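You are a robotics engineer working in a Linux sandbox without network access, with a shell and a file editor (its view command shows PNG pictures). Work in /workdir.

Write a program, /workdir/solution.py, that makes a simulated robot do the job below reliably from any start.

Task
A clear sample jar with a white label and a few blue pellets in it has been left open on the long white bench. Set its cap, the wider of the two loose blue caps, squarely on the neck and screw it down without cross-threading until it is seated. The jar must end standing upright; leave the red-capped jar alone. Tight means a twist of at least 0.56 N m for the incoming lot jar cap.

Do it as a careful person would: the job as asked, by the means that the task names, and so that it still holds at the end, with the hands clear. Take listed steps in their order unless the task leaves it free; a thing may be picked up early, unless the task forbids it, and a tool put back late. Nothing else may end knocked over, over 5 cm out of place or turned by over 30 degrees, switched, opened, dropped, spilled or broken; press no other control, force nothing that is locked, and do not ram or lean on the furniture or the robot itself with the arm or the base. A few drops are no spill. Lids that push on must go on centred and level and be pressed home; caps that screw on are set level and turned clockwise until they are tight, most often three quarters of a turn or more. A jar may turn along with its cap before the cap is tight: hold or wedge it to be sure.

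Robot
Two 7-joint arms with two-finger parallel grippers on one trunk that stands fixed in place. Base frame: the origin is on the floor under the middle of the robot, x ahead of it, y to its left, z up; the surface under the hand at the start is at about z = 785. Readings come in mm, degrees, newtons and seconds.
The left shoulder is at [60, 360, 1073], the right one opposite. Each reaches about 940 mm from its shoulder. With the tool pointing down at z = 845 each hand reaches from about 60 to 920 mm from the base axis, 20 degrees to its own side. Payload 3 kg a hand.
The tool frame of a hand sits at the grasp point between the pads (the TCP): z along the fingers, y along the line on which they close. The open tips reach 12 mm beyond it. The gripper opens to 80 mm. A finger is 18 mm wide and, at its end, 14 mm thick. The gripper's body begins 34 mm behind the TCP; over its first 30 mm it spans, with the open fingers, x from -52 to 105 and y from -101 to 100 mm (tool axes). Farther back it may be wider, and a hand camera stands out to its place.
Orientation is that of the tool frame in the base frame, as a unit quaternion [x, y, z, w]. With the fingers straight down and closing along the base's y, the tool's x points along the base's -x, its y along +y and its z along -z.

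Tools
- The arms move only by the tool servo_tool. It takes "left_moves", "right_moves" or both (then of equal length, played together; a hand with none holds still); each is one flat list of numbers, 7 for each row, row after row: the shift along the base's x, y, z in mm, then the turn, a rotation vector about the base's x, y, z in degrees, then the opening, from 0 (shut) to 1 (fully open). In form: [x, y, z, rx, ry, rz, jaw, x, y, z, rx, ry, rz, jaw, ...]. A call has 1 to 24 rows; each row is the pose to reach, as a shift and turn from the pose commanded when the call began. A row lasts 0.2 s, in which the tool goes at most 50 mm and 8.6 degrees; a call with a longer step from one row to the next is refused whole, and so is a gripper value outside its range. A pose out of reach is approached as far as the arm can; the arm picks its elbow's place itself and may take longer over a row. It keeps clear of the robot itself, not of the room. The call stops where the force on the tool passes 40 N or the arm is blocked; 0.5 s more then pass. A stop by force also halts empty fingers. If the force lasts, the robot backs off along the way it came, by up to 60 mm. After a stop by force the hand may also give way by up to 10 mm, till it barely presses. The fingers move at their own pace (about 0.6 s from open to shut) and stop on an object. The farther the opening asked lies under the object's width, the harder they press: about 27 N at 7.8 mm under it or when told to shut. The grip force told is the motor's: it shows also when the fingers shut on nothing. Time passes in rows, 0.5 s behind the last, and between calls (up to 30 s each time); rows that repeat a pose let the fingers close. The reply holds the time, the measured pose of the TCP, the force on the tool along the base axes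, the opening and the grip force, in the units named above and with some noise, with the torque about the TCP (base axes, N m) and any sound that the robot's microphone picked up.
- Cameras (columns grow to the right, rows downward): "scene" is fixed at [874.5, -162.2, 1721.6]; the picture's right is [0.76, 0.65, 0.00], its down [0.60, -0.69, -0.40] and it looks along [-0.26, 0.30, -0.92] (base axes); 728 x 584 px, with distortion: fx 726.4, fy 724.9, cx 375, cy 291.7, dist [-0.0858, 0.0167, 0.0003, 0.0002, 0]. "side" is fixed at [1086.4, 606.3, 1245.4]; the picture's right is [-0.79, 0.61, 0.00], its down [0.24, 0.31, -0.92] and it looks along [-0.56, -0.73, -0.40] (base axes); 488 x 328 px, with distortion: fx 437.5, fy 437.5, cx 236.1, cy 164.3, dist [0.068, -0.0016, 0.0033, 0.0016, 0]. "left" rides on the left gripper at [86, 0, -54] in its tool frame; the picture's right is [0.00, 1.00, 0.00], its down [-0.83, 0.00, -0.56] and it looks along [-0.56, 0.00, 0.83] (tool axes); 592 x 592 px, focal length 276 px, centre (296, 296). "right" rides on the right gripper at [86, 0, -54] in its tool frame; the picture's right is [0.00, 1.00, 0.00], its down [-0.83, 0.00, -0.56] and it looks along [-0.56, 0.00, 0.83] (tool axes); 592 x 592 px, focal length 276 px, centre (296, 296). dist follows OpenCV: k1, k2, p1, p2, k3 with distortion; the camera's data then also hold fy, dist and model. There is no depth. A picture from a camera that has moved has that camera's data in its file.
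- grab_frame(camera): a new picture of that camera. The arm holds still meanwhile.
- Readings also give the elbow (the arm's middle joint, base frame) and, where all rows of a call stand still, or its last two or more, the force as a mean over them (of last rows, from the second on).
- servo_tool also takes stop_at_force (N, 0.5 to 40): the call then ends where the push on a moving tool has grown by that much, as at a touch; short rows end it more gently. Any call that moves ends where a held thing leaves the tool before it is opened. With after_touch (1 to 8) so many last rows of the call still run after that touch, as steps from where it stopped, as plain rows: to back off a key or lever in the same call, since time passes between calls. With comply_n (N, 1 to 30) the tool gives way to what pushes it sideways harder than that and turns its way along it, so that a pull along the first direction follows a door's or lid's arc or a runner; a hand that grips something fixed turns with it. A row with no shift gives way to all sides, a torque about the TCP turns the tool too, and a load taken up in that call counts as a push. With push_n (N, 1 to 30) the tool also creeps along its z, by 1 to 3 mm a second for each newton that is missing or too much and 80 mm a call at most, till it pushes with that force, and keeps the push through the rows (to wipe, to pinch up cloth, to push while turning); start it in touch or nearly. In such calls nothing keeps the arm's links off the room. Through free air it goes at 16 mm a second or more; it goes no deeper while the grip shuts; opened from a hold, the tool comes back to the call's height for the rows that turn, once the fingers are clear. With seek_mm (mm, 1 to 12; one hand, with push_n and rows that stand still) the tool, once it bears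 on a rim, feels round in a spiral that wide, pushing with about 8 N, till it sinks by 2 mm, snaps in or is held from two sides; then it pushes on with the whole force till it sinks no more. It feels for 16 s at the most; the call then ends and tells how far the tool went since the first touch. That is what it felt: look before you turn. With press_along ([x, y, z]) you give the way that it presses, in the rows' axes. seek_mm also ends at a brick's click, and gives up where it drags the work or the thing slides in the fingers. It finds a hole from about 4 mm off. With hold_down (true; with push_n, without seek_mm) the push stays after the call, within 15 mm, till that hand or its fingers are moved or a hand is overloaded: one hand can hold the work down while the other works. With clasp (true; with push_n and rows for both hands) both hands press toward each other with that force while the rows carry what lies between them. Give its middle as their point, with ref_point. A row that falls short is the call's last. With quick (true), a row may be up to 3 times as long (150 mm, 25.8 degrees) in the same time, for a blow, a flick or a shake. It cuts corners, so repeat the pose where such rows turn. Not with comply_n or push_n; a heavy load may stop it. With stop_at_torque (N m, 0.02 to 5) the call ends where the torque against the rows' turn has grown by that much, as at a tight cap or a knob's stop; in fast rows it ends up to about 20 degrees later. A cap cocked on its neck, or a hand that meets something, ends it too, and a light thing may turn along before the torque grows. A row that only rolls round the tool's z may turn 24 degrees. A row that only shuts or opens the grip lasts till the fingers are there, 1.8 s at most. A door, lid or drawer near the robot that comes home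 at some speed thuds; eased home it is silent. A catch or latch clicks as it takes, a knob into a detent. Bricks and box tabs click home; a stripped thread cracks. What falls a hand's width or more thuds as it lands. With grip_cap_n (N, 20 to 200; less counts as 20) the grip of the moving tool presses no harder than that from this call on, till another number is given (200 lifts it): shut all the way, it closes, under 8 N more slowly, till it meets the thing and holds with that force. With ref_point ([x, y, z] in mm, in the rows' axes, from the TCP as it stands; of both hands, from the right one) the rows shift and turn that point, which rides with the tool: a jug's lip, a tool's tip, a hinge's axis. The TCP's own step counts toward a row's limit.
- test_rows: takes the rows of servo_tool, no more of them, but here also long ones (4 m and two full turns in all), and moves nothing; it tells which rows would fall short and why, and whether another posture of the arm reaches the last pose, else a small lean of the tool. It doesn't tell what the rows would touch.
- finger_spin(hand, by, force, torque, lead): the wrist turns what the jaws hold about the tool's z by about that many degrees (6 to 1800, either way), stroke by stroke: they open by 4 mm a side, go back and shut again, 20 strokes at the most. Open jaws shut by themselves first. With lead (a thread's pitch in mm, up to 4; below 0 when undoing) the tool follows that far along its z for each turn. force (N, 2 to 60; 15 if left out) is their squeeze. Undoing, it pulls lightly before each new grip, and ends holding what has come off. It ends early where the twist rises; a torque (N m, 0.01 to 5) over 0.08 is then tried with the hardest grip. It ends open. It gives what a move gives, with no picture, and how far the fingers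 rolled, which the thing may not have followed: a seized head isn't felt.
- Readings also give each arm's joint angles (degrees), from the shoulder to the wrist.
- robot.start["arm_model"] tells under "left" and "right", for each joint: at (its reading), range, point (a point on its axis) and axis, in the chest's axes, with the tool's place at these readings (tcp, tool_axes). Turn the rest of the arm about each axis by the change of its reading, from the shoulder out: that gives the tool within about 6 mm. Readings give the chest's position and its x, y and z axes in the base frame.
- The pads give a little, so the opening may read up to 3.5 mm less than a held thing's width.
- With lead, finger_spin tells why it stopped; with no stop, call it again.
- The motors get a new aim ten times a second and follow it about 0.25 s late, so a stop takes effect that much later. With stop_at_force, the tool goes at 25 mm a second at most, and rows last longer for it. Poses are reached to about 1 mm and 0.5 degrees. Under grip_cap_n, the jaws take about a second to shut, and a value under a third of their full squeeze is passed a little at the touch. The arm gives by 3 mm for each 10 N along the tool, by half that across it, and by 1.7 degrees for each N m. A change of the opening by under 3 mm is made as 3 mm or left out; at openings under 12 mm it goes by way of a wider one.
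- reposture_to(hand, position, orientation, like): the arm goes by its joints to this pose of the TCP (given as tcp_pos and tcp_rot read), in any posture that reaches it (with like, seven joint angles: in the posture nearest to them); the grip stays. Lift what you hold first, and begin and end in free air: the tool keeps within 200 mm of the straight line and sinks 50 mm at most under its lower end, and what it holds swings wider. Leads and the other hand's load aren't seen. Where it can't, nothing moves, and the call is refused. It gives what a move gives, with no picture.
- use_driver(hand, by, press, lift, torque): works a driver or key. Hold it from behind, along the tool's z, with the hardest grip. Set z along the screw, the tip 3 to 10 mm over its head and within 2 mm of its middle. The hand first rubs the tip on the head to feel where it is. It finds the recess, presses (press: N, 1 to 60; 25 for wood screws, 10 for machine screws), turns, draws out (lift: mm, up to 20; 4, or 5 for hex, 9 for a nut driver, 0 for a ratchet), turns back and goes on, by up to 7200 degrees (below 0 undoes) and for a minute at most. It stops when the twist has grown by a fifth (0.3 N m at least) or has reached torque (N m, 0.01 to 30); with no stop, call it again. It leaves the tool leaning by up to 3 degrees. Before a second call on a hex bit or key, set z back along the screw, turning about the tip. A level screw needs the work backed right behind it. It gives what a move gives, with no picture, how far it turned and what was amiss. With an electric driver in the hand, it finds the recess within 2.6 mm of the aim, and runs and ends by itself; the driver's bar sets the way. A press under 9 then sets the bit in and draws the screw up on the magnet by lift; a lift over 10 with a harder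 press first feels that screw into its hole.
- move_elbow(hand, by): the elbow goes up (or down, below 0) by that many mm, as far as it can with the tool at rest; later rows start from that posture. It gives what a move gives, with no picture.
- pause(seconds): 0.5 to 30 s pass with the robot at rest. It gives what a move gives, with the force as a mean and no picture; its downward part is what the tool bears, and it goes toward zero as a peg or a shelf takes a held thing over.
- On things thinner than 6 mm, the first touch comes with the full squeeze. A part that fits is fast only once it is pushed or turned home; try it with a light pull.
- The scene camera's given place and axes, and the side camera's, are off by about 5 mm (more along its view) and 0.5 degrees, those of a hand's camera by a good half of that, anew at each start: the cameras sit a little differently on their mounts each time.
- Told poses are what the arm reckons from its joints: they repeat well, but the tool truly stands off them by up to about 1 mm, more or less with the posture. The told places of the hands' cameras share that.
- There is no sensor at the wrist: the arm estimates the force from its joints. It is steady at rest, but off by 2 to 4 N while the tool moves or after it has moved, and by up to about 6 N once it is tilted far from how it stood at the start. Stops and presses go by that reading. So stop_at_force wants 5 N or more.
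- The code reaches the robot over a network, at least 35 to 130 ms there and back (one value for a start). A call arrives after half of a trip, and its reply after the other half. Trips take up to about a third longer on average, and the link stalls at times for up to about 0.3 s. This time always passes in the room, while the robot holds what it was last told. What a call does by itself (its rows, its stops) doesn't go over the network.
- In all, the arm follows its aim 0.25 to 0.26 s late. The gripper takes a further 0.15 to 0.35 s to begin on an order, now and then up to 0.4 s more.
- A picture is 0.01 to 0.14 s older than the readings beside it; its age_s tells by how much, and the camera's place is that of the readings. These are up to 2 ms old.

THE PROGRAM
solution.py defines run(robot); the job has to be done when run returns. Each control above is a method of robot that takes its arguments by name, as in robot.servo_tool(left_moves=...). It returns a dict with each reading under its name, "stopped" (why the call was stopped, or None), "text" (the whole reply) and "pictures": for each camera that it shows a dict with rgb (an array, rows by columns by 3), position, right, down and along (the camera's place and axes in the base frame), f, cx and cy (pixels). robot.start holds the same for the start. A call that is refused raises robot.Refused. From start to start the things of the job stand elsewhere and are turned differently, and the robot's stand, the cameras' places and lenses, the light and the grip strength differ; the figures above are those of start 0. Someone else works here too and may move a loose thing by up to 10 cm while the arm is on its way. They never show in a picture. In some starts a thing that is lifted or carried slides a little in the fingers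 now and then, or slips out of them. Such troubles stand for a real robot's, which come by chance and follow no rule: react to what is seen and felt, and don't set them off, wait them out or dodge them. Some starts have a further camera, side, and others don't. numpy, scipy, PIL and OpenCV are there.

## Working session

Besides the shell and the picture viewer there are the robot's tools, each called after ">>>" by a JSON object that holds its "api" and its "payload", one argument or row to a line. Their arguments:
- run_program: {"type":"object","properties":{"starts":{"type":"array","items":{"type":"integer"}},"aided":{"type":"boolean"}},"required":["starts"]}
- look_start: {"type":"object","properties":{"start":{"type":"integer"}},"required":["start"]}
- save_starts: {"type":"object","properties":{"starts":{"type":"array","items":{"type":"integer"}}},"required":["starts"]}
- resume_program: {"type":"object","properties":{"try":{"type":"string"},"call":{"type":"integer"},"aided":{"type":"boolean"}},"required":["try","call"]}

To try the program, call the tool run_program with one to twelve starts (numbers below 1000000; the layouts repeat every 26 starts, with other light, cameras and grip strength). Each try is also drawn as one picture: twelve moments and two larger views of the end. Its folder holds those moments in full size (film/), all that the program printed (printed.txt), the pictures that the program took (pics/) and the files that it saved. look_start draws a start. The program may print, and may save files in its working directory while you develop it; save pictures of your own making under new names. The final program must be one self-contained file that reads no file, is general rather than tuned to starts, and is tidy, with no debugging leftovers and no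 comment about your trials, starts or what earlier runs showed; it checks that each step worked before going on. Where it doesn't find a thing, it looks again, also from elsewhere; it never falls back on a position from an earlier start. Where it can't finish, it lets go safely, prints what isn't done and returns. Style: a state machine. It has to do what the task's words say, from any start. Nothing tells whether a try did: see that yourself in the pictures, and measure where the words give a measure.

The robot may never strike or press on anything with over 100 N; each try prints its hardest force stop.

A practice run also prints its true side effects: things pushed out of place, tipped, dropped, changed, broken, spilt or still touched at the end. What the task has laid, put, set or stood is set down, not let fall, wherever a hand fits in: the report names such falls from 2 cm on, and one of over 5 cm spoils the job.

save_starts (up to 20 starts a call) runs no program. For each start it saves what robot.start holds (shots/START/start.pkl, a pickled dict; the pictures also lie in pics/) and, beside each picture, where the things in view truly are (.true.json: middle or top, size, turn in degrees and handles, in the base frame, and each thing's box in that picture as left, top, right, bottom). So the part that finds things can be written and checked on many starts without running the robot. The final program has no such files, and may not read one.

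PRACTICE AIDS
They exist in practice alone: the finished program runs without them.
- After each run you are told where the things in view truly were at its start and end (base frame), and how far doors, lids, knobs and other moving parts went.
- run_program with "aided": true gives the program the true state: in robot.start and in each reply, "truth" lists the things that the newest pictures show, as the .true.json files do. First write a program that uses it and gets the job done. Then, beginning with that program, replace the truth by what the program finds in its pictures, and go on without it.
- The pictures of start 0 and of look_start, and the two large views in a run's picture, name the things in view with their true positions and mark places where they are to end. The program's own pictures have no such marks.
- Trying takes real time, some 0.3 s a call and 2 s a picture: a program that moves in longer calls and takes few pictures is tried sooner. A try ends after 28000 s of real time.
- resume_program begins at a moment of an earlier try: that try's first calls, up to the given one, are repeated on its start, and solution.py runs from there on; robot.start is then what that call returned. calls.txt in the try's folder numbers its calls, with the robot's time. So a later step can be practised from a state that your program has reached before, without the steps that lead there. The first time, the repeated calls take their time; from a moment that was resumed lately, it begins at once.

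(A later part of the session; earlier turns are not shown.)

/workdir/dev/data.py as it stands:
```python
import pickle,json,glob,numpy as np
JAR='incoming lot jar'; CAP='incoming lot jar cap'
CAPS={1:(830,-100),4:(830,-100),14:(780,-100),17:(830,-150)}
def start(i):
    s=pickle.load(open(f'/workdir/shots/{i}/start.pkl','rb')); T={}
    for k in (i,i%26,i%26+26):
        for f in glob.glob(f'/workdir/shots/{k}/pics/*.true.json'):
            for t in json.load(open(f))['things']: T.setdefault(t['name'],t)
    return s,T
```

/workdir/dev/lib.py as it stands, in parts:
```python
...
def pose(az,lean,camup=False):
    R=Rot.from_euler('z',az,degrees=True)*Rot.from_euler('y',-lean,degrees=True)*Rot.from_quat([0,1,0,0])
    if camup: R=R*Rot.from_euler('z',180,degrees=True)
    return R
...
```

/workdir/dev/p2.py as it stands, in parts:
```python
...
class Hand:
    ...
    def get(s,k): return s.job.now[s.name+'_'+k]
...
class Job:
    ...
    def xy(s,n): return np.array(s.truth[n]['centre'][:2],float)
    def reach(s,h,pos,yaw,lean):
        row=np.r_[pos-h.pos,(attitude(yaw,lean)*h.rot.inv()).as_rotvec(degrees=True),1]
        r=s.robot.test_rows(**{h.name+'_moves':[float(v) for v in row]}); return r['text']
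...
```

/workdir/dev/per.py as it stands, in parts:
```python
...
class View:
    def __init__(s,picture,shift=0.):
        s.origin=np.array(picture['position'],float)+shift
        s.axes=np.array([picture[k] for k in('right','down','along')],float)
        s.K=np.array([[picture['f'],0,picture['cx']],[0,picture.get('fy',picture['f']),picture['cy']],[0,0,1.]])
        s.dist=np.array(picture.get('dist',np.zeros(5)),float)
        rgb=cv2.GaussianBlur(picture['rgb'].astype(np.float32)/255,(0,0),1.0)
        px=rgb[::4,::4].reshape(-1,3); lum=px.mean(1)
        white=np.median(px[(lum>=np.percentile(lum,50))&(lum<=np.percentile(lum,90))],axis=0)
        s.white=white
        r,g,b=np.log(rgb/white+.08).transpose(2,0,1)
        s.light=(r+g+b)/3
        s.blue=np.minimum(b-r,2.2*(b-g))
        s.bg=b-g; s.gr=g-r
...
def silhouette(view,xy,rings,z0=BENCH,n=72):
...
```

```bash
cd /workdir; cat > dev/vision.py <<'E'
import itertools

import cv2
import numpy as np
from scipy.ndimage import map_coordinates
from scipy.optimize import least_squares
from scipy.spatial.transform import Rotation

BENCH = 785.0
JAR_HEIGHT = 85.0
CAP_HEIGHT = 15.0
RADIUS = 28.0
JAR_RINGS = ((RADIUS, 0.0), (RADIUS, 60.0), (25.0, JAR_HEIGHT))
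CAP_RINGS = ((RADIUS, 0.0), (RADIUS, CAP_HEIGHT))
HEAP_RINGS = ((17.0, 6.0), (17.0, 14.0))
CAMERA_PLACE = np.array([86.0, 0.0, -54.0])
PAD_BOX = ((-7.5, 9.5), (0.0, 8.5), (-5.5, 11.5))
def at(xy, z): return np.array([xy[0], xy[1], z], float)
def distance(a, b): return float(np.linalg.norm(np.subtract(a[:2], b[:2])))

def solid(base, rings):
    """Points on the rings (radius, height) of an upright round thing."""
    turn = np.linspace(0, 2 * np.pi, 60, endpoint=False)
    circle = np.c_[np.cos(turn), np.sin(turn), np.zeros(len(turn))]
    return np.vstack([base + radius * circle + [0, 0, height] for radius, height in rings])

def grid(reach, step, axes):
    """Shifts on a regular grid along the given directions."""
    ticks = np.arange(-reach, reach + step / 2, step)
    return np.array(list(itertools.product(ticks, repeat=len(axes)))) @ axes

def sample(image, pixels):
    return map_coordinates(image, [pixels[..., 1], pixels[..., 0]], order=1, cval=np.nan)

class View:
    """A picture with its camera, as maps of lightness and blueness relative to the white bench."""

    def __init__(self, picture):
        self.origin = np.array(picture['position'], float)
        self.axes = np.array([picture[key] for key in ('right', 'down', 'along')], float)
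        self.matrix = np.array([[picture['f'], 0, picture['cx']],
                                [0, picture.get('fy', picture['f']), picture['cy']], [0, 0, 1.0]])
        self.distortion = np.array(picture.get('dist', np.zeros(5)), float)
        rgb = cv2.GaussianBlur(picture['rgb'].astype(np.float32) / 255, (0, 0), 1.0)
        colours = rgb[::4, ::4].reshape(-1, 3)
        level = colours.mean(1)
        low, high = np.percentile(level, [50, 90])
        white = np.median(colours[(level >= low) & (level <= high)], axis=0)
        red, green, blue = np.log(rgb / white + 0.08).transpose(2, 0, 1)
        self.light = (red + green + blue) / 3
        self.blue = np.minimum(blue - red, 2.2 * (blue - green))
        self.red = red - green

    def pixels(self, points):
        local = (points - self.origin) @ self.axes.T
        u, v = np.moveaxis(local[..., :2] / np.maximum(local[..., 2:], 1e-3), -1, 0)
        k1, k2, p1, p2, k3 = self.distortion
        r2 = np.minimum(u * u + v * v, 4.0)
        radial = 1 + k1 * r2 + k2 * r2 ** 2 + k3 * r2 ** 3
        bent = np.stack([u * radial + 2 * p1 * u * v + p2 * (r2 + 2 * u * u),
                         v * radial + p1 * (r2 + 2 * v * v) + 2 * p2 * u * v], -1)
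        return bent * np.diag(self.matrix)[:2] + self.matrix[:2, 2]

    def on_level(self, pixels, z):
        """Where the rays through these pixels meet the level z."""
        flat = cv2.undistortPoints(np.reshape(pixels, (-1, 1, 2)).astype(float), self.matrix, self.distortion)
        rays = np.c_[flat[:, 0], np.ones(len(flat))] @ self.axes
        return self.origin[:2] + rays[:, :2] * (z - self.origin[2]) / np.minimum(rays[:, 2:], -1e-3)

    def outline(self, points, count=72):
        """Evenly spaced points on a convex body's silhouette, and its outward normals in the picture."""
        pixels = self.pixels(points)
        hull = cv2.convexHull(pixels.astype(np.float32), returnPoints=False)[:, 0]
        hull = np.r_[hull, hull[0]]
        way = np.r_[0, np.cumsum(np.linalg.norm(np.diff(pixels[hull], axis=0), axis=1))]
        stations = np.linspace(0, way[-1], count, endpoint=False)
        rim = np.stack([np.interp(stations, way, column) for column in points[hull].T], 1)
        pixels = self.pixels(rim)
        tangents = np.roll(pixels, -1, 0) - np.roll(pixels, 1, 0)
        normals = tangents[:, ::-1] * [1, -1] / (np.linalg.norm(tangents, axis=1, keepdims=True) + 1e-9)
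        return rim, normals * np.sign(np.sum((pixels - pixels.mean(0)) * normals))

    def inside(self, image, points):
        """The image's values within a convex body's silhouette."""
        mask = np.zeros(image.shape, np.uint8)
        corners = np.clip(self.pixels(points), -2000, 2000).round().astype(np.int32)
        cv2.fillConvexPoly(mask, cv2.convexHull(corners), 1)
        return image[mask > 0] if mask.any() else np.zeros(1)

    def match(self, bodies, axes, reach, contrast):
        """Shift bodies along the axes till their outlines lie on dark-inside edges: (shift, score)."""
        shift = np.zeros(3)
        coarse = 1.5 if len(axes) == 2 else 1.0
        for span, step in ((reach, coarse), (coarse, 0.25)):
            rim, normals = map(np.vstack, zip(*(self.outline(body + shift) for body in bodies)))
            shifts = grid(span, step, axes)
            pixels = self.pixels(rim + shifts[:, None])
            rise = sample(self.light, pixels + 1.5 * normals) - sample(self.light, pixels - 1.5 * normals)
            scores = np.nan_to_num(np.tanh(rise / contrast)).mean(1)
            shift = shift + shifts[scores.argmax()]
        return shift, scores.max()

    def blue_patches(self):
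        """Contours of blue patches, from deep to pale."""
        kernel = np.ones((3, 3), np.uint8)
        for level in (0.45, 0.3, 0.17):
            mask = cv2.morphologyEx((self.blue > level).astype(np.uint8), cv2.MORPH_OPEN, kernel)
            mask = cv2.morphologyEx(mask, cv2.MORPH_CLOSE, kernel)
            for contour in cv2.findContours(mask, cv2.RETR_EXTERNAL, cv2.CHAIN_APPROX_NONE)[0]:
                if cv2.contourArea(contour) > 40:
                    yield contour[:, 0].astype(float)

    def tool_frame(self):
        """For a hand camera: the TCP and the tool's axes (rows) when the picture was taken."""
        right, down, along = self.axes
        x = -0.8268 * down - 0.5626 * along
        axes = np.array([x, right, np.cross(x, right)])
        return self.origin - CAMERA_PLACE @ axes, axes

LEVEL=np.eye(3)[:2]
def mount_error(view, gap):
    tcp, axes = view.tool_frame()
    corners = np.array(list(itertools.product(*PAD_BOX))) + [0, gap / 2, 0]
    shift, score = view.match([tcp + (corners * [1, side, 1]) @ axes for side in (1, -1)], axes, 8, 0.6)
    return -axes @ shift, score

def blue_share(view, base, rings, grow):
    rim, _ = view.outline(solid(base, [(radius + grow, height) for radius, height in rings]))
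    return np.mean(np.nan_to_num(sample(view.blue, view.pixels(rim))) > 0.22)

def cap_feats(view, guess, z=BENCH, reach=9):
    shift, score = view.match([solid(at(guess, z), CAP_RINGS)], LEVEL, reach, 0.4)
    base = at(guess, z) + shift
    top = solid(base, [(22, CAP_HEIGHT)])
    grain = np.abs(view.light - cv2.GaussianBlur(view.light, (0, 0), 2.5))
    return base[:2], dict(score=score, fill=np.mean(view.inside(view.blue, solid(base,[(25,CAP_HEIGHT)])) > .18), grain=np.median(view.inside(grain, top)),
        out=blue_share(view, base, ((RADIUS,-3),(RADIUS,18)), 4))

def jar_feats(view, guess, reach=24):
    shift, score = view.match([solid(at(guess, BENCH), JAR_RINGS)], LEVEL, reach, 0.15)
    base = at(guess, BENCH) + shift
    grain = np.abs(view.light - cv2.GaussianBlur(view.light, (0, 0), 2.5))
    heap=solid(base,HEAP_RINGS)
    return base[:2], dict(score=score, heap=np.percentile(view.inside(view.blue, heap),70), grain=np.median(view.inside(grain, heap)),
        wall=blue_share(view, base, JAR_RINGS, -2), red=np.mean(view.inside(view.red,solid(base,[(22,JAR_HEIGHT-10)]))>.3))
E
cat > dev/t5.py <<'E'
import sys,glob,pickle,time; sys.path.insert(0,'/workdir/dev')
from data import *; from vision import *
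np.set_printoptions(precision=2,suppress=True,linewidth=200,floatmode='fixed',sign=' ')
def items():
    for i in range(40):
        s,T=start(i); j=np.array(T[JAR]['centre'][:2]); c=np.array(T[CAP]['centre'][:2] if CAP in T else CAPS[i%26])
        for cam in('scene','left','right'): yield cam+'0',i,s['pictures'][cam],j,c
    for f in sorted(glob.glob('runs/013_*/v*.pkl')):
        d=pickle.load(open(f,'rb')); tag=f.split('_')[-1][:-4]
        if tag=='scene': continue
        yield tag,f.split('/')[1][9:],d['pic'],np.array(d['truth'][JAR]['centre'][:2]),np.array(d['truth'][CAP]['centre'][:2])
if __name__=='__main__':
  rec=[]
  for tag,i,p,j,c in items():
    v=View(p); seen=[]; seenj=[]
    for o in v.blue_patches():
        pts=v.on_level(o,BENCH+8); g=pts.mean(0); size=np.linalg.norm(pts-g,axis=1).mean()
        if not(450<g[0]<1150 and abs(g[1])<700) or size>50: continue
        if size>17 and all(distance(g,q)>6 for q in seen):
            seen.append(g); xy,f=cap_feats(v,g); rec.append(('cap',tag,i,distance(xy,c)<22,distance(xy,j)<35,xy-c,f))
        g=v.on_level(o,BENCH+20).mean(0)
        if all(distance(g,q)>12 for q in seenj):
            seenj.append(g); xy,f=jar_feats(v,g); rec.append(('jar',tag,i,distance(xy,j)<(22 if tag=='scene0' else 14),distance(xy,c)<35,xy-c,f))
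  pickle.dump(rec,open('dev/rec.pkl','wb'))
E
time python dev/t5.py; cat > dev/t6.py <<'E'
import pickle,numpy as np
np.set_printoptions(precision=2,suppress=True,linewidth=200,floatmode='fixed',sign=' ')
rec=pickle.load(open('dev/rec.pkl','rb'))
for kind in('cap','jar'):
    R=[r for r in rec if r[0]==kind]; keys=list(R[0][-1]); print(kind,keys)
    for tag in sorted({r[1] for r in R}):
        best={}
        for r in R:
            if r[1]==tag and r[3] and r[-1]['score']>best.get(r[2],{'score':-1})['score']: best[r[2]]=r[-1]
        if best:
            M=np.array([[f[k]*(10 if k=='grain' else 1) for k in keys] for f in best.values()]); print('  %-9s n%2d'%(tag,len(best)),M.min(0),np.median(M,0),M.max(0))
    F=sorted([r for r in R if not r[3]],key=lambda r:-r[-1]['score'])
    if kind=='cap': F=[r for r in F if r[-1]['fill']>.8]
    else: F=[r for r in F if r[-1]['heap']>.12 and r[-1]['wall']<.45]
    for r in F[:22]: print('   false',r[1],r[2],r[4],r[5].round(),np.array([r[-1][k]*(10 if k=='grain' else 1) for k in keys]))
E
python dev/t6.py
```

```text
cap ['score', 'fill', 'grain', 'out']
  caphigh   n12 [ 0.68  1.00  0.04  0.00] [ 0.79  1.00  0.05  0.00] [ 0.84  1.00  0.14  0.00]
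  caplow    n12 [ 0.48  1.00  0.03  0.00] [ 0.72  1.00  0.06  0.00] [ 0.87  1.00  0.16  0.00]
  jarhigh   n12 [ 0.71  0.88  0.05  0.00] [ 0.91  1.00  0.09  0.00] [ 0.95  1.00  0.14  0.00]
  jarpre    n12 [ 0.83  0.97  0.04  0.00] [ 0.92  1.00  0.08  0.00] [ 0.96  1.00  0.18  0.00]
  left0     n40 [ 0.55  0.88  0.06  0.00] [ 0.94  1.00  0.17  0.00] [ 0.97  1.00  0.52  0.00]
  right0    n40 [ 0.89  0.98  0.06  0.00] [ 0.93  1.00  0.12  0.00] [ 0.97  1.00  0.37  0.00]
  scene0    n40 [ 0.63  1.00  0.03  0.00] [ 0.74  1.00  0.07  0.00] [ 0.87  1.00  0.14  0.00]
  witness   n12 [ 0.81  0.93  0.08  0.00] [ 0.93  1.00  0.11  0.00] [ 0.97  1.00  0.41  0.00]
  witness2  n12 [ 0.75  0.93  0.09  0.00] [ 0.90  0.99  0.13  0.00] [ 0.96  1.00  0.36  0.00]
   false scene0 17 True [-19.00 172.00] [ 0.80  0.90  0.69  0.00]
   false scene0 10 True [  62.00  171.00] [ 0.79  0.91  0.78  0.00]
   false scene0 34 True [  52.00  161.00] [ 0.75  0.92  0.82  0.00]
   false left0 26 False [ 171.00  615.00] [ 0.74  1.00  0.24  0.31]
   false scene0 22 True [  93.00  213.00] [ 0.73  0.85  0.86  0.00]
   false scene0 4 True [-10.00 123.00] [ 0.73  0.95  0.76  0.00]
   false scene0 20 True [ 45.00  85.00] [ 0.71  0.94  0.66  0.00]
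   false scene0 30 True [ -6.00 131.00] [ 0.70  0.83  0.79  0.00]
   false right0 17 False [210.00 -21.00] [ 0.67  0.90  1.31  0.11]
   false left0 22 False [ 187.00  618.00] [ 0.67  1.00  0.22  0.31]
   false scene0 16 True [ -4.00 192.00] [ 0.66  0.85  0.75  0.00]
   false scene0 37 True [ -6.00 116.00] [ 0.66  0.82  0.90  0.00]
   false left0 13 False [ 163.00  670.00] [ 0.64  0.90  0.70  0.14]
   false left0 39 False [200.00 -29.00] [ 0.64  0.91  0.78  0.11]
   false right0 16 False [206.00 -15.00] [ 0.63  0.92  0.72  0.10]
   false right0 27 False [208.00 -22.00] [ 0.63  0.88  0.85  0.12]
   false right0 6 False [204.00 -11.00] [ 0.63  0.93  0.66  0.12]
   false right0 36 False [195.00 -23.00] [ 0.62  0.88  0.80  0.06]
   false right0 38 False [198.00 -21.00] [ 0.62  0.89  0.81  0.12]
   false left0 22 False [211.00 -39.00] [ 0.62  0.84  1.08  0.06]
   false left0 32 False [ 171.00  617.00] [ 0.61  0.80  0.38  0.07]
   false right0 34 False [210.00 -20.00] [ 0.58  0.86  1.00  0.08]
jar ['score', 'heap', 'grain', 'wall', 'red']
  caphigh   n11 [ 0.36  0.03  0.28  0.00  0.00] [ 0.56  0.22  0.60  0.00  0.00] [ 0.77  0.26  1.16  0.01  0.00]
  caplow    n 4 [ 0.29  0.13  0.16  0.00  0.00] [ 0.37  0.27  0.30  0.00  0.00] [ 0.44  0.29  0.61  0.00  0.00]
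  jarhigh   n12 [ 0.70  0.22  0.24  0.00  0.00] [ 0.76  0.26  0.33  0.00  0.00] [ 0.81  0.31  0.37  0.00  0.00]
  jarpre    n12 [ 0.48  0.20  0.21  0.00  0.00] [ 0.60  0.23  0.29  0.00  0.00] [ 0.68  0.28  0.46  0.04  0.00]
  left0     n33 [ 0.44  0.06  0.25  0.00  0.00] [ 0.75  0.27  0.52  0.00  0.00] [ 0.84  0.33  1.45  0.00  0.00]
  right0    n33 [ 0.29  0.05  0.24  0.00  0.00] [ 0.76  0.27  0.41  0.00  0.00] [ 0.83  0.36  1.11  0.00  0.00]
  scene0    n40 [ 0.90  0.21  0.32  0.00  0.00] [ 0.97  0.66  0.70  0.00  0.00] [ 0.99  0.72  0.90  0.00  0.00]
  witness   n12 [ 0.58  0.22  0.25  0.00  0.00] [ 0.68  0.26  0.37  0.00  0.00] [ 0.76  0.32  1.10  0.06  0.00]
  witness2  n12 [ 0.55  0.21  0.25  0.00  0.00] [ 0.65  0.26  0.36  0.00  0.00] [ 0.74  0.31  1.09  0.06  0.00]
   false scene0 30 True [-1.00  2.00] [ 0.96  0.47  0.03  0.32  0.00]
   false scene0 27 True [ 4.00 -5.00] [ 0.96  0.44  0.08  0.21  0.00]
   false scene0 27 True [ 4.00 -4.00] [ 0.96  0.44  0.08  0.19  0.00]
   false scene0 6 True [ 7.00  7.00] [ 0.95  0.38  0.08  0.31  0.00]
   false scene0 26 True [ 5.00  4.00] [ 0.94  0.62  0.08  0.28  0.00]
   false scene0 11 True [ 10.00   8.00] [ 0.92  0.37  0.08  0.21  0.00]
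   false scene0 0 True [ 1.00 -5.00] [ 0.92  0.44  0.04  0.38  0.00]
   false scene0 20 True [-1.00  0.00] [ 0.91  0.43  0.03  0.36  0.00]
   false scene0 20 True [-1.00  0.00] [ 0.91  0.43  0.03  0.36  0.00]
   false scene0 14 True [-2.00  9.00] [ 0.90  0.47  0.04  0.40  0.00]
   false scene0 35 True [-1.00 -1.00] [ 0.89  0.50  0.08  0.32  0.00]
   false scene0 8 True [ 19.00 -15.00] [ 0.89  0.40  0.11  0.29  0.00]
   false scene0 22 True [  8.00  11.00] [ 0.89  0.42  0.06  0.26  0.00]
   false scene0 25 True [  9.00  10.00] [ 0.88  0.38  0.06  0.22  0.00]
   false scene0 4 True [-3.00  4.00] [ 0.88  0.46  0.04  0.28  0.00]
   false scene0 17 True [-5.00  7.00] [ 0.87  0.42  0.06  0.24  0.00]
   false scene0 34 True [  6.00  13.00] [ 0.87  0.43  0.06  0.36  0.00]
   false scene0 34 True [  7.00  12.00] [ 0.87  0.43  0.06  0.38  0.00]
   false scene0 16 True [  7.00  13.00] [ 0.87  0.45  0.03  0.42  0.00]
   false scene0 16 True [  7.00  13.00] [ 0.87  0.45  0.03  0.43  0.00]
   false scene0 37 True [ 12.00  17.00] [ 0.86  0.45  0.07  0.33  0.00]
   false right0 16 False [205.00 -17.00] [ 0.86  0.59  0.62  0.44  0.16]
real	0m15.989s
user	0m15.580s
sys	0m0.507s
```

```bash
cd /workdir; python - <<'E'
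s=open('dev/vision.py').read()
s=s.replace("    grain = np.abs(view.light - cv2.GaussianBlur(view.light, (0, 0), 2.5))\n","")
s=s.replace("np.median(view.inside(grain, top))","iqr(view.inside(view.light, solid(base,[(20,CAP_HEIGHT)])))").replace("np.median(view.inside(grain, heap))","iqr(view.inside(view.light, heap))")
s=s.replace("from scipy.optimize","from scipy.stats import iqr\nfrom scipy.optimize")
s=s.replace("wall=blue_share(view, base, JAR_RINGS, -2),","wall=blue_share(view, base, JAR_RINGS, -2), dark=np.percentile(view.inside(view.light,solid(base,JAR_RINGS)),85),")
open('dev/vision.py','w').write(s)
s=open('dev/t6.py').read()
s=s.replace("r[-1]['wall']<.45","r[-1]['wall']<.25 and r[-1]['grain']>.05").replace("r[-1]['fill']>.8","r[-1]['fill']>.8 and r[-1]['grain']<.15").replace('F[:22]','F[:18]')
open('dev/t6.py','w').write(s)
E
python dev/t5.py; python dev/t6.py
```

```text
cap ['score', 'fill', 'grain', 'out']
  caphigh   n12 [ 0.68  1.00  0.15  0.00] [ 0.79  1.00  0.24  0.00] [ 0.84  1.00  0.56  0.00]
  caplow    n12 [ 0.48  1.00  0.27  0.00] [ 0.72  1.00  0.51  0.00] [ 0.87  1.00  1.65  0.00]
  jarhigh   n12 [ 0.71  0.88  0.23  0.00] [ 0.91  1.00  0.31  0.00] [ 0.95  1.00  0.42  0.00]
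  jarpre    n12 [ 0.83  0.97  0.13  0.00] [ 0.92  1.00  0.22  0.00] [ 0.96  1.00  0.38  0.00]
  left0     n40 [ 0.55  0.88  0.08  0.00] [ 0.94  1.00  0.19  0.00] [ 0.97  1.00  0.44  0.00]
  right0    n40 [ 0.89  0.98  0.08  0.00] [ 0.93  1.00  0.20  0.00] [ 0.97  1.00  0.44  0.00]
  scene0    n40 [ 0.63  1.00  0.12  0.00] [ 0.74  1.00  0.27  0.00] [ 0.87  1.00  0.75  0.00]
  witness   n12 [ 0.81  0.93  0.12  0.00] [ 0.93  1.00  0.18  0.00] [ 0.97  1.00  0.28  0.00]
  witness2  n12 [ 0.75  0.93  0.15  0.00] [ 0.90  0.99  0.27  0.00] [ 0.96  1.00  0.37  0.00]
   false left0 26 False [ 171.00  615.00] [ 0.74  1.00  1.04  0.31]
   false left0 22 False [ 187.00  618.00] [ 0.67  1.00  0.89  0.31]
   false left0 13 False [ 163.00  670.00] [ 0.64  0.90  1.26  0.14]
   false left0 34 False [ 169.00  635.00] [ 0.57  0.98  0.70  0.44]
   false left0 27 False [ 180.00  614.00] [ 0.54  0.99  0.60  0.24]
   false left0 2 False [ 161.00  620.00] [ 0.54  1.00  0.71  0.56]
   false right0 17 False [ 179.00  623.00] [ 0.53  1.00  0.89  0.06]
   false right0 17 True [-14.00 164.00] [ 0.49  0.82  0.49  0.00]
   false left0 35 False [ 171.00  636.00] [ 0.46  0.98  0.85  0.56]
   false left0 20 False [ 166.00  631.00] [ 0.45  0.98  0.74  0.58]
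   false left0 4 False [ 182.00  620.00] [ 0.44  0.99  0.98  0.10]
   false left0 24 False [ 170.00  627.00] [ 0.44  0.98  1.31  0.57]
   false left0 37 False [ 167.00  630.00] [ 0.44  0.98  1.22  0.57]
   false scene0 15 False [ 193.00  616.00] [ 0.42  0.94  1.25  0.19]
   false scene0 18 False [ 165.00  666.00] [ 0.40  0.92  1.44  0.43]
   false left0 7 False [ 168.00  635.00] [ 0.39  0.98  1.02  0.62]
   false right0 14 False [ 162.00  605.00] [ 0.39  0.95  0.77  0.03]
   false left0 23 False [ 176.00  636.00] [ 0.37  0.96  0.81  0.61]
jar ['score', 'heap', 'grain', 'wall', 'dark', 'red']
  caphigh   n11 [ 0.36  0.03  0.97  0.00 -0.19  0.00] [ 0.56  0.22  4.01  0.00  0.01  0.00] [ 0.77  0.26  7.63  0.01  0.04  0.00]
  caplow    n 4 [ 0.29  0.13  0.92  0.00 -0.01  0.00] [ 0.37  0.27  2.63  0.00  0.08  0.00] [ 0.44  0.29  4.67  0.00  0.26  0.00]
  jarhigh   n12 [ 0.70  0.22  1.84  0.00 -0.18  0.00] [ 0.76  0.26  2.29  0.00 -0.10  0.00] [ 0.81  0.31  2.83  0.00 -0.04  0.00]
  jarpre    n12 [ 0.48  0.20  1.09  0.00 -0.07  0.00] [ 0.60  0.23  1.26  0.00 -0.02  0.00] [ 0.68  0.28  1.73  0.04  0.09  0.00]
  left0     n33 [ 0.44  0.06  0.54  0.00 -0.25  0.00] [ 0.75  0.27  1.06  0.00  0.05  0.00] [ 0.84  0.33  6.59  0.00  0.21  0.00]
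  right0    n33 [ 0.29  0.05  0.44  0.00 -0.12  0.00] [ 0.76  0.27  1.06  0.00  0.04  0.00] [ 0.83  0.36  7.00  0.00  0.18  0.00]
  scene0    n40 [ 0.90  0.21  1.37  0.00 -0.55  0.00] [ 0.97  0.66  2.81  0.00 -0.39  0.00] [ 0.99  0.72  7.00  0.00 -0.11  0.00]
  witness   n12 [ 0.58  0.22  1.11  0.00 -0.05  0.00] [ 0.68  0.26  1.31  0.00 -0.01  0.00] [ 0.76  0.32  5.81  0.06  0.09  0.00]
  witness2  n12 [ 0.55  0.21  0.95  0.00 -0.20  0.00] [ 0.65  0.26  1.30  0.00 -0.08  0.00] [ 0.74  0.31  5.78  0.06  0.06  0.00]
   false scene0 23 True [ 13.00   8.00] [ 0.79  0.32  0.57  0.00 -0.10  0.00]
   false scene0 38 True [ 9.00  7.00] [ 0.79  0.33  1.02  0.11 -0.11  0.00]
   false scene0 28 True [ 9.00  5.00] [ 0.75  0.34  0.86  0.12 -0.07  0.00]
   false scene0 1 True [  1.00  17.00] [ 0.64  0.42  0.60  0.15 -0.09  0.00]
   false left0 4 False [ 280.00  658.00] [ 0.63  0.31  2.62  0.01 -0.26  0.00]
   false left0 26 False [ 166.00  606.00] [ 0.63  1.12  1.72  0.21  0.08  0.00]
   false left0 22 False [ 167.00  606.00] [ 0.58  1.04  1.36  0.15 -0.07  0.00]
   false left0 29 False [183.00 -26.00] [ 0.57  0.36  5.25  0.21 -0.04  0.00]
   false witness 4 False [ 165.00 -402.00] [ 0.54  0.22  3.54  0.12 -0.27  0.08]
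   false scene0 35 False [200.00 -18.00] [ 0.51  0.79  3.24  0.22 -0.26  0.00]
   false left0 26 False [ 242.00 -226.00] [ 0.50  0.19  1.80  0.07  0.05  0.00]
   false left0 3 False [ 234.00 -152.00] [ 0.50  0.13  2.14  0.01 -0.17  0.00]
   false left0 16 False [ 221.00 -149.00] [ 0.49  0.13  2.76  0.00 -0.16  0.00]
   false right0 9 False [ 133.00 -418.00] [ 0.49  0.70  7.28  0.08  0.00  0.03]
   false left0 4 False [ 179.00  614.00] [ 0.49  0.80  3.72  0.11 -0.16  0.00]
   false witness 20 False [ 170.00 -410.00] [ 0.48  0.29  2.65  0.12 -0.25  0.00]
   false left0 21 False [ 230.00 -159.00] [ 0.48  0.14  3.12  0.01 -0.12  0.00]
   false left0 16 False [ 242.00 -120.00] [ 0.48  0.19  1.31  0.08 -0.14  0.00]
```

```bash
cd /workdir; cat > dev/main.py <<'E'
"""Screws the wide blue cap onto the open sample jar.

The jar is brought to a bare place that both hands reach. The right hand finds the axes of jar
and cap by gripping each from two crossed directions, sets the cap on level and runs it down.
The left hand then holds the jar while the cap is tightened, and puts the jar back where it stood.

Lengths are in mm, angles in degrees, forces in N and twists in N m, all in the base frame.
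"""
import itertools
from collections import Counter
from enum import Enum, auto

import cv2
import numpy as np
from scipy.ndimage import map_coordinates
from scipy.spatial.transform import Rotation
from scipy.stats import iqr

# The things. Round bodies are given as rings of (radius, height above their base).
BENCH = 785.0
RADIUS = 28.0
CAP_HEIGHT = 15.0
RIM = BENCH + 85.0
SEAT = BENCH + 73.5                 # the cap's lower edge when it is screwed down
CAP_RINGS = ((RADIUS, 0.0), (RADIUS, CAP_HEIGHT))
OPEN_RINGS = ((RADIUS, 0.0), (RADIUS, 60.0), (25.0, RIM - BENCH))
CAPPED_RINGS = ((RADIUS, 0.0), (RADIUS, SEAT + CAP_HEIGHT - BENCH))
PELLET_RINGS = ((17.0, 6.0), (17.0, 14.0))
TIGHT = 0.56
TWIST_AIM = 0.95                    # well over TIGHT, since the arms estimate twists only roughly

# The robot. Boxes are (x, y, z) ranges in the tool frame.
SHOULDERS = {'left': np.array([60.0, 360.0]), 'right': np.array([60.0, -360.0])}
CAMERA_PLACE = np.array([86.0, 0.0, -54.0])
PAD_BOX = ((-7.5, 9.5), (0.0, 8.5), (-5.5, 11.5))
HAND_BOXES = np.array([((-10, 10), (-55, 55), (-34, 12)),
                       ((-32, 32), (-102, 102), (-200, -34)),
                       ((-53, 115), (-30, 30), (-200, -44))], float)
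GIVE = 1.7                          # degrees that an arm gives for each N m

# The way of working.
WORK_PLACES = np.array([(720.0, 0.0), (745.0, -45.0), (690.0, 35.0)])   # in easy reach of both hands
PARKING_OFFSETS = np.array([(0.0, -200.0), (0.0, -250.0), (0.0, -300.0)])
LOOKOUTS = ((((560, 380, 1050), 120, -75), ((560, -320, 1050), 30, 15)),   # left and right poses
            (((740, 330, 1020), 105, -75), ((640, -100, 1050), 0, 10)),
            (((560, 200, 1020), 140, -75), ((720, -380, 1030), 70, 15)))
TRAVEL = RIM + 55.0                 # a hand pointing down passes over the jar at this height
CROSSED_YAWS = (55.0, 145.0)
RUN_DOWN_TURN = 230.0
HOLDER_YAWS = (105.0, 120.0, 135.0, 150.0, 165.0)
HOLDER_LEAN = -75.0
STROKE_YAWS = (122.0, 76.0)
STROKE_LEAN = 40.0                  # leaves room for the holding hand's camera
MAX_SETBACKS = 10

UP = np.array([0.0, 0.0, 1.0])
LEVEL = np.eye(3)[:2]


class Setback(Exception):
    """A step did not work out."""


class State(Enum):
    SURVEY = auto()
    PARK_CAP = auto()
    FETCH_JAR = auto()
    CENTRE_JAR = auto()
    PICK_CAP = auto()
    SET_CAP = auto()
    RUN_DOWN = auto()
    TIGHTEN = auto()
    RETURN_JAR = auto()
    INSPECT = auto()
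    RECOVER = auto()
    DONE = auto()
    FAILED = auto()


# ------------------------------------------------------------------------------------ geometry

def at(xy, z):
    return np.array([xy[0], xy[1], z], float)


def distance(a, b):
    """Horizontal distance."""
    return float(np.hypot(a[0] - b[0], a[1] - b[1]))


def attitude(yaw, lean):
    """The tool turned by yaw about the vertical, its fingers leaning from straight down toward that yaw."""
    return Rotation.from_euler('ZY', [yaw, -lean], degrees=True) * Rotation.from_quat([0, 1, 0, 0])


def pointing(yaw, lean):
    return attitude(yaw, lean).apply(UP)


def solid(base, rings):
    """Points on the rings of an upright round body."""
    turn = np.linspace(0, 2 * np.pi, 60, endpoint=False)
    circle = np.c_[np.cos(turn), np.sin(turn), np.zeros(len(turn))]
    return np.vstack([base + radius * circle + height * UP for radius, height in rings])


def grid(reach, step, axes):
    """Shifts on a regular grid along the given directions."""
    ticks = np.arange(-reach, reach + step / 2, step)
    return np.array(list(itertools.product(ticks, repeat=len(axes)))) @ axes


def clearance(tcp, yaw, lean, jar):
    """The gap between an open hand at this pose and the jar."""
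    rings = [(RADIUS, height) for height in np.linspace(0, RIM - BENCH, 8)]
    points = attitude(yaw, lean).inv().apply(solid(at(jar, BENCH), rings) - tcp)[:, None]
    outside = np.maximum(np.maximum(HAND_BOXES[..., 0] - points, points - HAND_BOXES[..., 1]), 0)
    return np.linalg.norm(outside, axis=-1).min()


def holder_place(jar, yaw, back=0.0):
    """The TCP's place for holding the jar's body from the side, or that far short of it."""
    return at(jar, BENCH + 50) - (5 + back) * pointing(yaw, HOLDER_LEAN)


# -------------------------------------------------------------------------------------- vision

def sample(image, pixels):
    return map_coordinates(image, [pixels[..., 1], pixels[..., 0]], order=1, cval=np.nan)


class View:
    """A picture and its camera; lightness and colour are kept relative to the white bench."""

    def __init__(self, picture):
        self.origin = np.array(picture['position'], float)
        self.axes = np.array([picture[key] for key in ('right', 'down', 'along')], float)
        self.matrix = np.array([[picture['f'], 0, picture['cx']],
                                [0, picture.get('fy', picture['f']), picture['cy']], [0, 0, 1]], float)
        self.distortion = np.array(picture.get('dist', np.zeros(5)), float)
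        rgb = cv2.GaussianBlur(picture['rgb'].astype(np.float32) / 255, (0, 0), 1.0)
        colours = rgb[::4, ::4].reshape(-1, 3)
        levels = colours.mean(1)
        low, high = np.percentile(levels, [50, 90])
        white = np.median(colours[(levels >= low) & (levels <= high)], axis=0)
        red, green, blue = np.log(rgb / (white + 1e-3) + 0.08).transpose(2, 0, 1)
        self.light = (red + green + blue) / 3
        self.blue = np.minimum(blue - red, 2.2 * (blue - green))
        self.red = red - green

    def pixels(self, points):
        local = (points - self.origin) @ self.axes.T
        u, v = np.moveaxis(local[..., :2] / np.maximum(local[..., 2:], 1.0), -1, 0)
        k1, k2, p1, p2, k3 = self.distortion
        r2 = np.minimum(u * u + v * v, 4.0)
        radial = 1 + k1 * r2 + k2 * r2 ** 2 + k3 * r2 ** 3
        bent = np.stack([u * radial + 2 * p1 * u * v + p2 * (r2 + 2 * u * u),
                         v * radial + p1 * (r2 + 2 * v * v) + 2 * p2 * u * v], -1)
        return bent * np.diag(self.matrix)[:2] + self.matrix[:2, 2]

    def on_level(self, pixels, z):
        """Where the rays through these pixels meet the level z."""
        flat = cv2.undistortPoints(pixels.reshape(-1, 1, 2).astype(float), self.matrix, self.distortion)
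        rays = np.c_[flat[:, 0], np.ones(len(flat))] @ self.axes
        return self.origin[:2] + rays[:, :2] * (z - self.origin[2]) / np.minimum(rays[:, 2:], -1e-3)

    def tool_frame(self):
        """For a hand's camera: the TCP and the tool's axes (as rows) that go with the picture."""
        right, down, along = self.axes
        x = -0.8268 * down - 0.5626 * along
        axes = np.array([x, right, np.cross(x, right)])
        return self.origin - CAMERA_PLACE @ axes, axes

    def outline(self, body):
        """Evenly spaced points on a convex body's silhouette, with the outward normals in the picture."""
        pixels = self.pixels(body)
        hull = cv2.convexHull(pixels.astype(np.float32), returnPoints=False)[:, 0]
        hull = np.r_[hull, hull[0]]
        way = np.r_[0, np.cumsum(np.linalg.norm(np.diff(pixels[hull], axis=0), axis=1))]
        stations = np.linspace(0, way[-1], 72, endpoint=False)
        points = np.stack([np.interp(stations, way, column) for column in body[hull].T], 1)
        pixels = self.pixels(points)
        tangents = np.roll(pixels, -1, 0) - np.roll(pixels, 1, 0)
        normals = tangents[:, ::-1] * [1, -1] / (np.linalg.norm(tangents, axis=1, keepdims=True) + 1e-9)
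        return points, normals * np.sign(np.sum((pixels - pixels.mean(0)) * normals))

    def inside(self, image, body):
        """The image's values within a convex body's silhouette."""
        mask = np.zeros(image.shape, np.uint8)
        corners = np.clip(self.pixels(body), -2000, 2000).round().astype(np.int32)
        cv2.fillConvexPoly(mask, cv2.convexHull(corners), 1)
        return image[mask > 0] if mask.any() else np.zeros(1)

    def blue_within(self, body):
        """The share of a body's silhouette that is blue."""
        return np.mean(self.inside(self.blue, body) > 0.18)

    def blue_along(self, body):
        """The share of a body's outline that is blue."""
        return np.mean(np.nan_to_num(sample(self.blue, self.pixels(self.outline(body)[0]))) > 0.22)

    def match(self, bodies, axes, reach, contrast):
        """Shift bodies along the axes till their outlines lie on dark-inside edges; gives shift and score."""
        shift = np.zeros(3)
        coarse = min(max(reach / 12, 0.5), 1.5) if len(axes) < 3 else 1.0
        for span, step in ((reach, coarse), (coarse, coarse / 5)):
            points, normals = map(np.vstack, zip(*(self.outline(body + shift) for body in bodies)))
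            shifts = grid(span, step, axes)
            pixels = self.pixels(points + shifts[:, None])
            rise = sample(self.light, pixels + 1.5 * normals) - sample(self.light, pixels - 1.5 * normals)
            scores = np.nan_to_num(np.tanh(rise / contrast)).mean(1)
            shift = shift + shifts[scores.argmax()]
        return shift, scores.max()

    def blue_spots(self, z, near=None):
        """Places on the level z that are worth a closer look: the expected one and the blue patches."""
        spots = [] if near is None else [near]
        kernel = np.ones((3, 3), np.uint8)
        for level in (0.45, 0.3, 0.17):
            mask = cv2.morphologyEx((self.blue > level).astype(np.uint8), cv2.MORPH_OPEN, kernel)
            mask = cv2.morphologyEx(mask, cv2.MORPH_CLOSE, kernel)
            for contour in cv2.findContours(mask, cv2.RETR_EXTERNAL, cv2.CHAIN_APPROX_NONE)[0]:
                points = self.on_level(contour, z)
                spot = (points.min(0) + points.max(0)) / 2
                wanted = np.hypot(*spot) < 1150 if near is None else distance(spot, near) < 140
                if (wanted and cv2.contourArea(contour) > 40 and np.ptp(points, axis=0).max() < 140
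                        and all(distance(spot, other) > 6 for other in spots)):
                    spots.append(spot)
        return spots

    def shows_bare_bench(self, points):
        pixels = self.pixels(points)
        return (sample(self.light, pixels) > -0.5) & (np.abs(sample(self.blue, pixels)) < 0.2)


def find_cap(view, near=None):
    """The wide cap on the bench: a smooth blue disc as wide as the jar. The narrow one does not fill it."""
    found = []
    for spot in view.blue_spots(BENCH + CAP_HEIGHT / 2, near):
        shift, score = view.match([solid(at(spot, BENCH), CAP_RINGS)], LEVEL, 12, 0.4)
        base = at(spot, BENCH) + shift
        top = solid(base, [(RADIUS - 3, CAP_HEIGHT)])
        surround = solid(base, [(RADIUS + 4, -3), (RADIUS + 4, CAP_HEIGHT + 3)])
        grain = iqr(view.inside(view.light, solid(base, [(RADIUS - 8, CAP_HEIGHT)])))
        if (score > 0.5 and view.blue_within(top) > 0.75 and view.blue_along(surround) < 0.15
                and grain < (0.09 if near is None else 0.4)):
            found.append((score, *base[:2]))
    return np.array(max(found)[1:]) if found else None


def find_open_jar(view, near=None):
    """The open jar: a clear, upright body with grainy blue at its bottom and no red cap."""
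    found = []
    for spot in view.blue_spots(BENCH + 20, near):
        shift, score = view.match([solid(at(spot, BENCH), OPEN_RINGS)], LEVEL, 24, 0.15)
        base = at(spot, BENCH) + shift
        pellets = solid(base, PELLET_RINGS)
        wall = solid(base, [(radius - 2, height) for radius, height in OPEN_RINGS])
        mouth = solid(base, [(RADIUS - 6, RIM - BENCH - 10)])
        if (score > (0.6 if near is None else 0.42) and view.blue_along(wall) < 0.25
                and np.percentile(view.inside(view.blue, pellets), 80) > 0.12
                and iqr(view.inside(view.light, pellets)) > 0.07
                and np.mean(view.inside(view.red, mouth) > 0.3) < 0.1):
            found.append((score, *base[:2]))
    return np.array(max(found)[1:]) if found else None


def find_capped_jar(view, near=None):
    """The jar standing upright with the blue cap on it."""
    found = []
    for spot in view.blue_spots(SEAT + CAP_HEIGHT / 2, near):
        bodies = [solid(at(spot, BENCH), CAPPED_RINGS), solid(at(spot, SEAT), CAP_RINGS)]
        shift, score = view.match(bodies, LEVEL, 15, 0.2)
        top = solid(at(spot, SEAT) + shift, [(RADIUS - 3, CAP_HEIGHT)])
        if score > 0.55 and view.blue_within(top) > 0.75:
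            found.append((score, *(spot + shift[:2])))
    return np.array(max(found)[1:]) if found else None


def cap_level(view, jar):
    """The height of the lower edge of a cap that lies on the jar, or None if there is none."""
    base = at(jar, (SEAT + RIM) / 2)
    shift, score = view.match([solid(base, CAP_RINGS)], [UP], 12, 0.4)
    top = solid(base + shift, [(RADIUS - 6, CAP_HEIGHT)])
    return base[2] + shift[2] if score > 0.3 and view.blue_within(top) > 0.75 else None


def cap_in_hand(view):
    """Where the held cap appears along the tool's x and z."""
    tcp, axes = view.tool_frame()
    shift, _ = view.match([tcp + solid(np.zeros(3), CAP_RINGS) @ axes], axes[[0, 2]], 9, 0.4)
    return axes[[0, 2]] @ shift


# --------------------------------------------------------------------------------------- hands

class Hand:
    """One arm with its gripper and camera."""

    def __init__(self, robot, name, readings):
        self.robot, self.name, self.readings = robot, name, readings
        self.opening = 1.0
        self.yaw = self.lean = 0.0
        self.mount_error, self.mount_score = np.zeros(3), 0.4
        self.take_readings(robot.start)
        self.start_view = self.calibrated(View(robot.start['pictures'][name]))

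    @property
    def place(self):
        return np.array(self.readings[f'{self.name}_tcp_pos'], float)

    @property
    def rotation(self):
        return Rotation.from_quat(self.readings[f'{self.name}_tcp_rot'])

    @property
    def measured_yaw(self):
        closing = self.rotation.apply([0, 1, 0])
        return self.yaw + (np.degrees(np.arctan2(-closing[0], closing[1])) - self.yaw + 180) % 360 - 180

    @property
    def twist(self):
        return self.readings[f'{self.name}_ft_torque'][2]

    @property
    def gap(self):
        return self.readings[f'{self.name}_finger_gap']

    @property
    def holding(self):
        return self.opening == 0 and abs(self.gap - (2 * RADIUS - 1.5)) < 3.5

    def take_readings(self, reply):
        self.readings.update(reply)
        closing, fingers = self.rotation.apply([[0, 1, 0], [0, 0, 1]])
        self.yaw = self.measured_yaw
        self.lean = np.degrees(np.arctan2(np.cross(fingers, closing)[2], -fingers[2]))

    def calibrated(self, view):
        """Correct the camera's place by where the open fingers' dark pads appear in its pictures."""
        tcp, axes = view.tool_frame()
        if self.opening == 1:
            pad = np.array(list(itertools.product(*PAD_BOX))) + [0, self.gap / 2, 0]
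            shift, score = view.match([tcp + (pad * [1, side, 1]) @ axes for side in (1, -1)], axes, 8, 0.6)
            if score > self.mount_score:
                self.mount_error, self.mount_score = -axes @ shift, score
        view.origin = view.origin + self.mount_error @ axes
        return view

    def look(self):
        return self.calibrated(View(self.robot.grab_frame(camera=self.name)['pictures'][self.name]))

    def row(self, place, yaw, lean):
        turn = attitude(yaw, lean) * self.rotation.inv()
        return np.r_[place - self.place, turn.as_rotvec(degrees=True)]

    def moves(self, rows):
        return {f'{self.name}_moves': [float(value) for row in rows for value in (*row, self.opening)]}

    def reaches(self, place, yaw, lean):
        """Whether the arm reaches this pose with some stretch to spare."""
        outward = place[:2] - SHOULDERS[self.name]
        farther = place + at(15 * outward / np.linalg.norm(outward), 0)
        return 'every row is in reach' in self.robot.test_rows(**self.moves([self.row(farther, yaw, lean)]))['text']

    def send(self, rows, may_touch=False, **options):
        """Play rows of shift and turn; tells whether a touch ended them. Any other stop is a setback."""
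        was_holding = self.holding
        reply = self.robot.servo_tool(**self.moves(rows), **options)
        self.take_readings(reply)
        if was_holding and not self.holding:
            raise Setback(f'the {self.name} hand lost its hold')
        if reply['stopped'] and not may_touch:
            raise Setback(reply['stopped'])
        return bool(reply['stopped'])

    def move(self, place, yaw=None, lean=None, step=42.0, **options):
        """Go straight to a pose by at most step mm a row; tells whether a touch ended the move."""
        goal = np.r_[place, self.yaw if yaw is None else yaw, self.lean if lean is None else lean]
        for _ in range(6):
            here = np.r_[self.place, self.yaw, self.lean]
            way = goal - here
            count = int(max(np.linalg.norm(way[:3]) / step, np.linalg.norm(way[3:]) / 8.0)) + 1
            poses = [here + way * index / count for index in range(1, min(count, 24) + 1)]
            if self.send([self.row(pose[:3], *pose[3:]) for pose in poses], **options):
                return True
            if count <= 24 and np.linalg.norm(self.place - place) < 8:
                return False
        raise Setback(f'the {self.name} hand does not get to its place')

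    def trim(self, xy):
        """Take out the last tenths of a mm that the arm's friction leaves."""
        for _ in range(4):
            if distance(self.place, xy) > 0.25:
                self.send([np.r_[xy - self.place[:2], 0, 0, 0, 0]])

    def lower_to_touch(self, z):
        self.move(at(self.place, z), step=2.0, may_touch=True, stop_at_force=6)

    def grip(self):
        self.opening = 0.0
        self.send([np.zeros(6)] * 2)
        if not self.holding:
            raise Setback(f'the {self.name} hand shut to {self.gap:.0f} mm, which is neither jar nor cap')

    def release(self):
        self.opening = 1.0
        self.send([np.zeros(6)], may_touch=True)


# ------------------------------------------------------------------------------------- the job

class Job:
    """The state machine: each state is the method of its name and returns the next state."""

    def __init__(self, robot):
        self.robot = robot
        readings = {}
        self.left, self.right = Hand(robot, 'left', readings), Hand(robot, 'right', readings)
        self.jar = self.cap = None      # where they stand, as last known
        self.jar_felt = False           # self.jar comes from the fingers, not from a camera
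        self.home = None                # where the jar was taken from
        self.work = self.parking = None
        self.cap_offset = None          # from the right TCP to the middle of the held cap's lower edge
        self.cap_look = None            # how the cap lay in the fingers when it was gripped
        self.capped = self.tight = False

    def run(self):
        state, setbacks = State.SURVEY, 0
        while state not in (State.DONE, State.FAILED):
            try:
                state = getattr(self, state.name.lower())()
            except (Setback, self.robot.Refused) as trouble:
                print(f'{state.name}: {trouble}')
                setbacks += 1
                state = State.RECOVER if setbacks <= MAX_SETBACKS else State.FAILED
        if state is State.FAILED:
            self.give_up()

    # States

    def survey(self):
        """Find the jar and the loose cap, from further places if need be."""
        jar = cap = None
        for view in self.survey_views():
            if jar is None:
                jar = self.find_jar(view)
            if cap is None and not self.capped:
                cap = find_cap(view)
            if jar is not None and (cap is not None or self.capped):
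                break
        else:
            raise Setback(f'the {"jar" if jar is None else "cap"} is nowhere to be seen')
        self.jar, self.cap, self.jar_felt = jar, cap, False
        if self.work is None:
            self.work = self.choose_work_place()
        self.watch_jar()
        self.sight_jar(tolerance=150)
        if self.tight:
            return State.RETURN_JAR
        return State.FETCH_JAR if self.capped else State.PARK_CAP

    def park_cap(self):
        """Put the cap out of the jar's way, where the right hand can stand upright over it."""
        self.parking = max(self.work + PARKING_OFFSETS,
                           key=lambda place: min(distance(place, self.jar), 160))
        if distance(self.cap, self.parking) < 25:
            return State.FETCH_JAR
        yaw, lean = self.choose_cap_grip()
        height = BENCH + CAP_HEIGHT + abs(lean) / 10
        self.lower_round_cap(height, yaw, lean)
        self.right.grip()
        way = np.linspace(at(self.cap, height), at(self.parking, height), 12)
        passes = all(clearance(place, yaw, lean, self.jar) > 6 for place in way)
        carry = height + 12 if passes else TRAVEL
        self.right.move(at(self.cap, carry), step=15)
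        self.right.move(at(self.parking, carry), step=25)
        self.put_cap_down(height)
        self.cap = self.parking
        return State.FETCH_JAR

    def fetch_jar(self):
        """Bring the jar to the work place."""
        self.sight_jar(tolerance=150)
        if distance(self.jar, self.work) > 15:
            self.take_jar()
            if self.home is None:
                self.home = self.jar
            self.carry_jar(self.work)
        return State.TIGHTEN if self.capped else State.CENTRE_JAR

    def centre_jar(self):
        """Feel where the jar's axis is."""
        self.right.move(at(self.jar, TRAVEL), CROSSED_YAWS[0], 0)
        self.sight_jar(tolerance=6)
        self.right.move(at(self.jar, RIM + 20), CROSSED_YAWS[0], 0)
        self.right.move(at(self.jar, RIM - 25), CROSSED_YAWS[0], 0, stop_at_force=12)
        self.jar, self.jar_felt = self.feel_axis(), True
        self.right.release()
        self.right.move(at(self.jar, TRAVEL))
        return State.PICK_CAP

    def pick_cap(self):
        """Grip the cap level, with its axis known."""
        self.lower_round_cap(BENCH + CAP_HEIGHT, CROSSED_YAWS[0], 0)
        self.cap = self.feel_axis()
        self.cap_offset = at(self.cap, BENCH) - self.right.place
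        self.cap_look = cap_in_hand(self.right.look())
        return State.SET_CAP

    def set_cap(self):
        """Set the cap level on the neck; it drops over it only within about a millimetre."""
        yaw = CROSSED_YAWS[1]
        on_rim = at(self.jar, RIM) - self.cap_offset
        self.right.move(at(self.right.place, on_rim[2] + 14), yaw, 0, step=20)
        self.right.move(on_rim + 14 * UP, yaw, 0, step=25)
        self.sight_jar(tolerance=7)
        self.right.move(on_rim + 3 * UP, yaw, 0, step=6)
        ring = [1.3 * np.array([np.cos(angle), np.sin(angle)]) for angle in np.radians([0, 180, 60, 240, 120, 300])]
        for offset in [np.zeros(2), *ring]:
            self.right.trim(on_rim[:2] + offset)
            if np.abs(cap_in_hand(self.right.look()) - self.cap_look).max() > 1.2:
                raise Setback('the cap has slid in the fingers')
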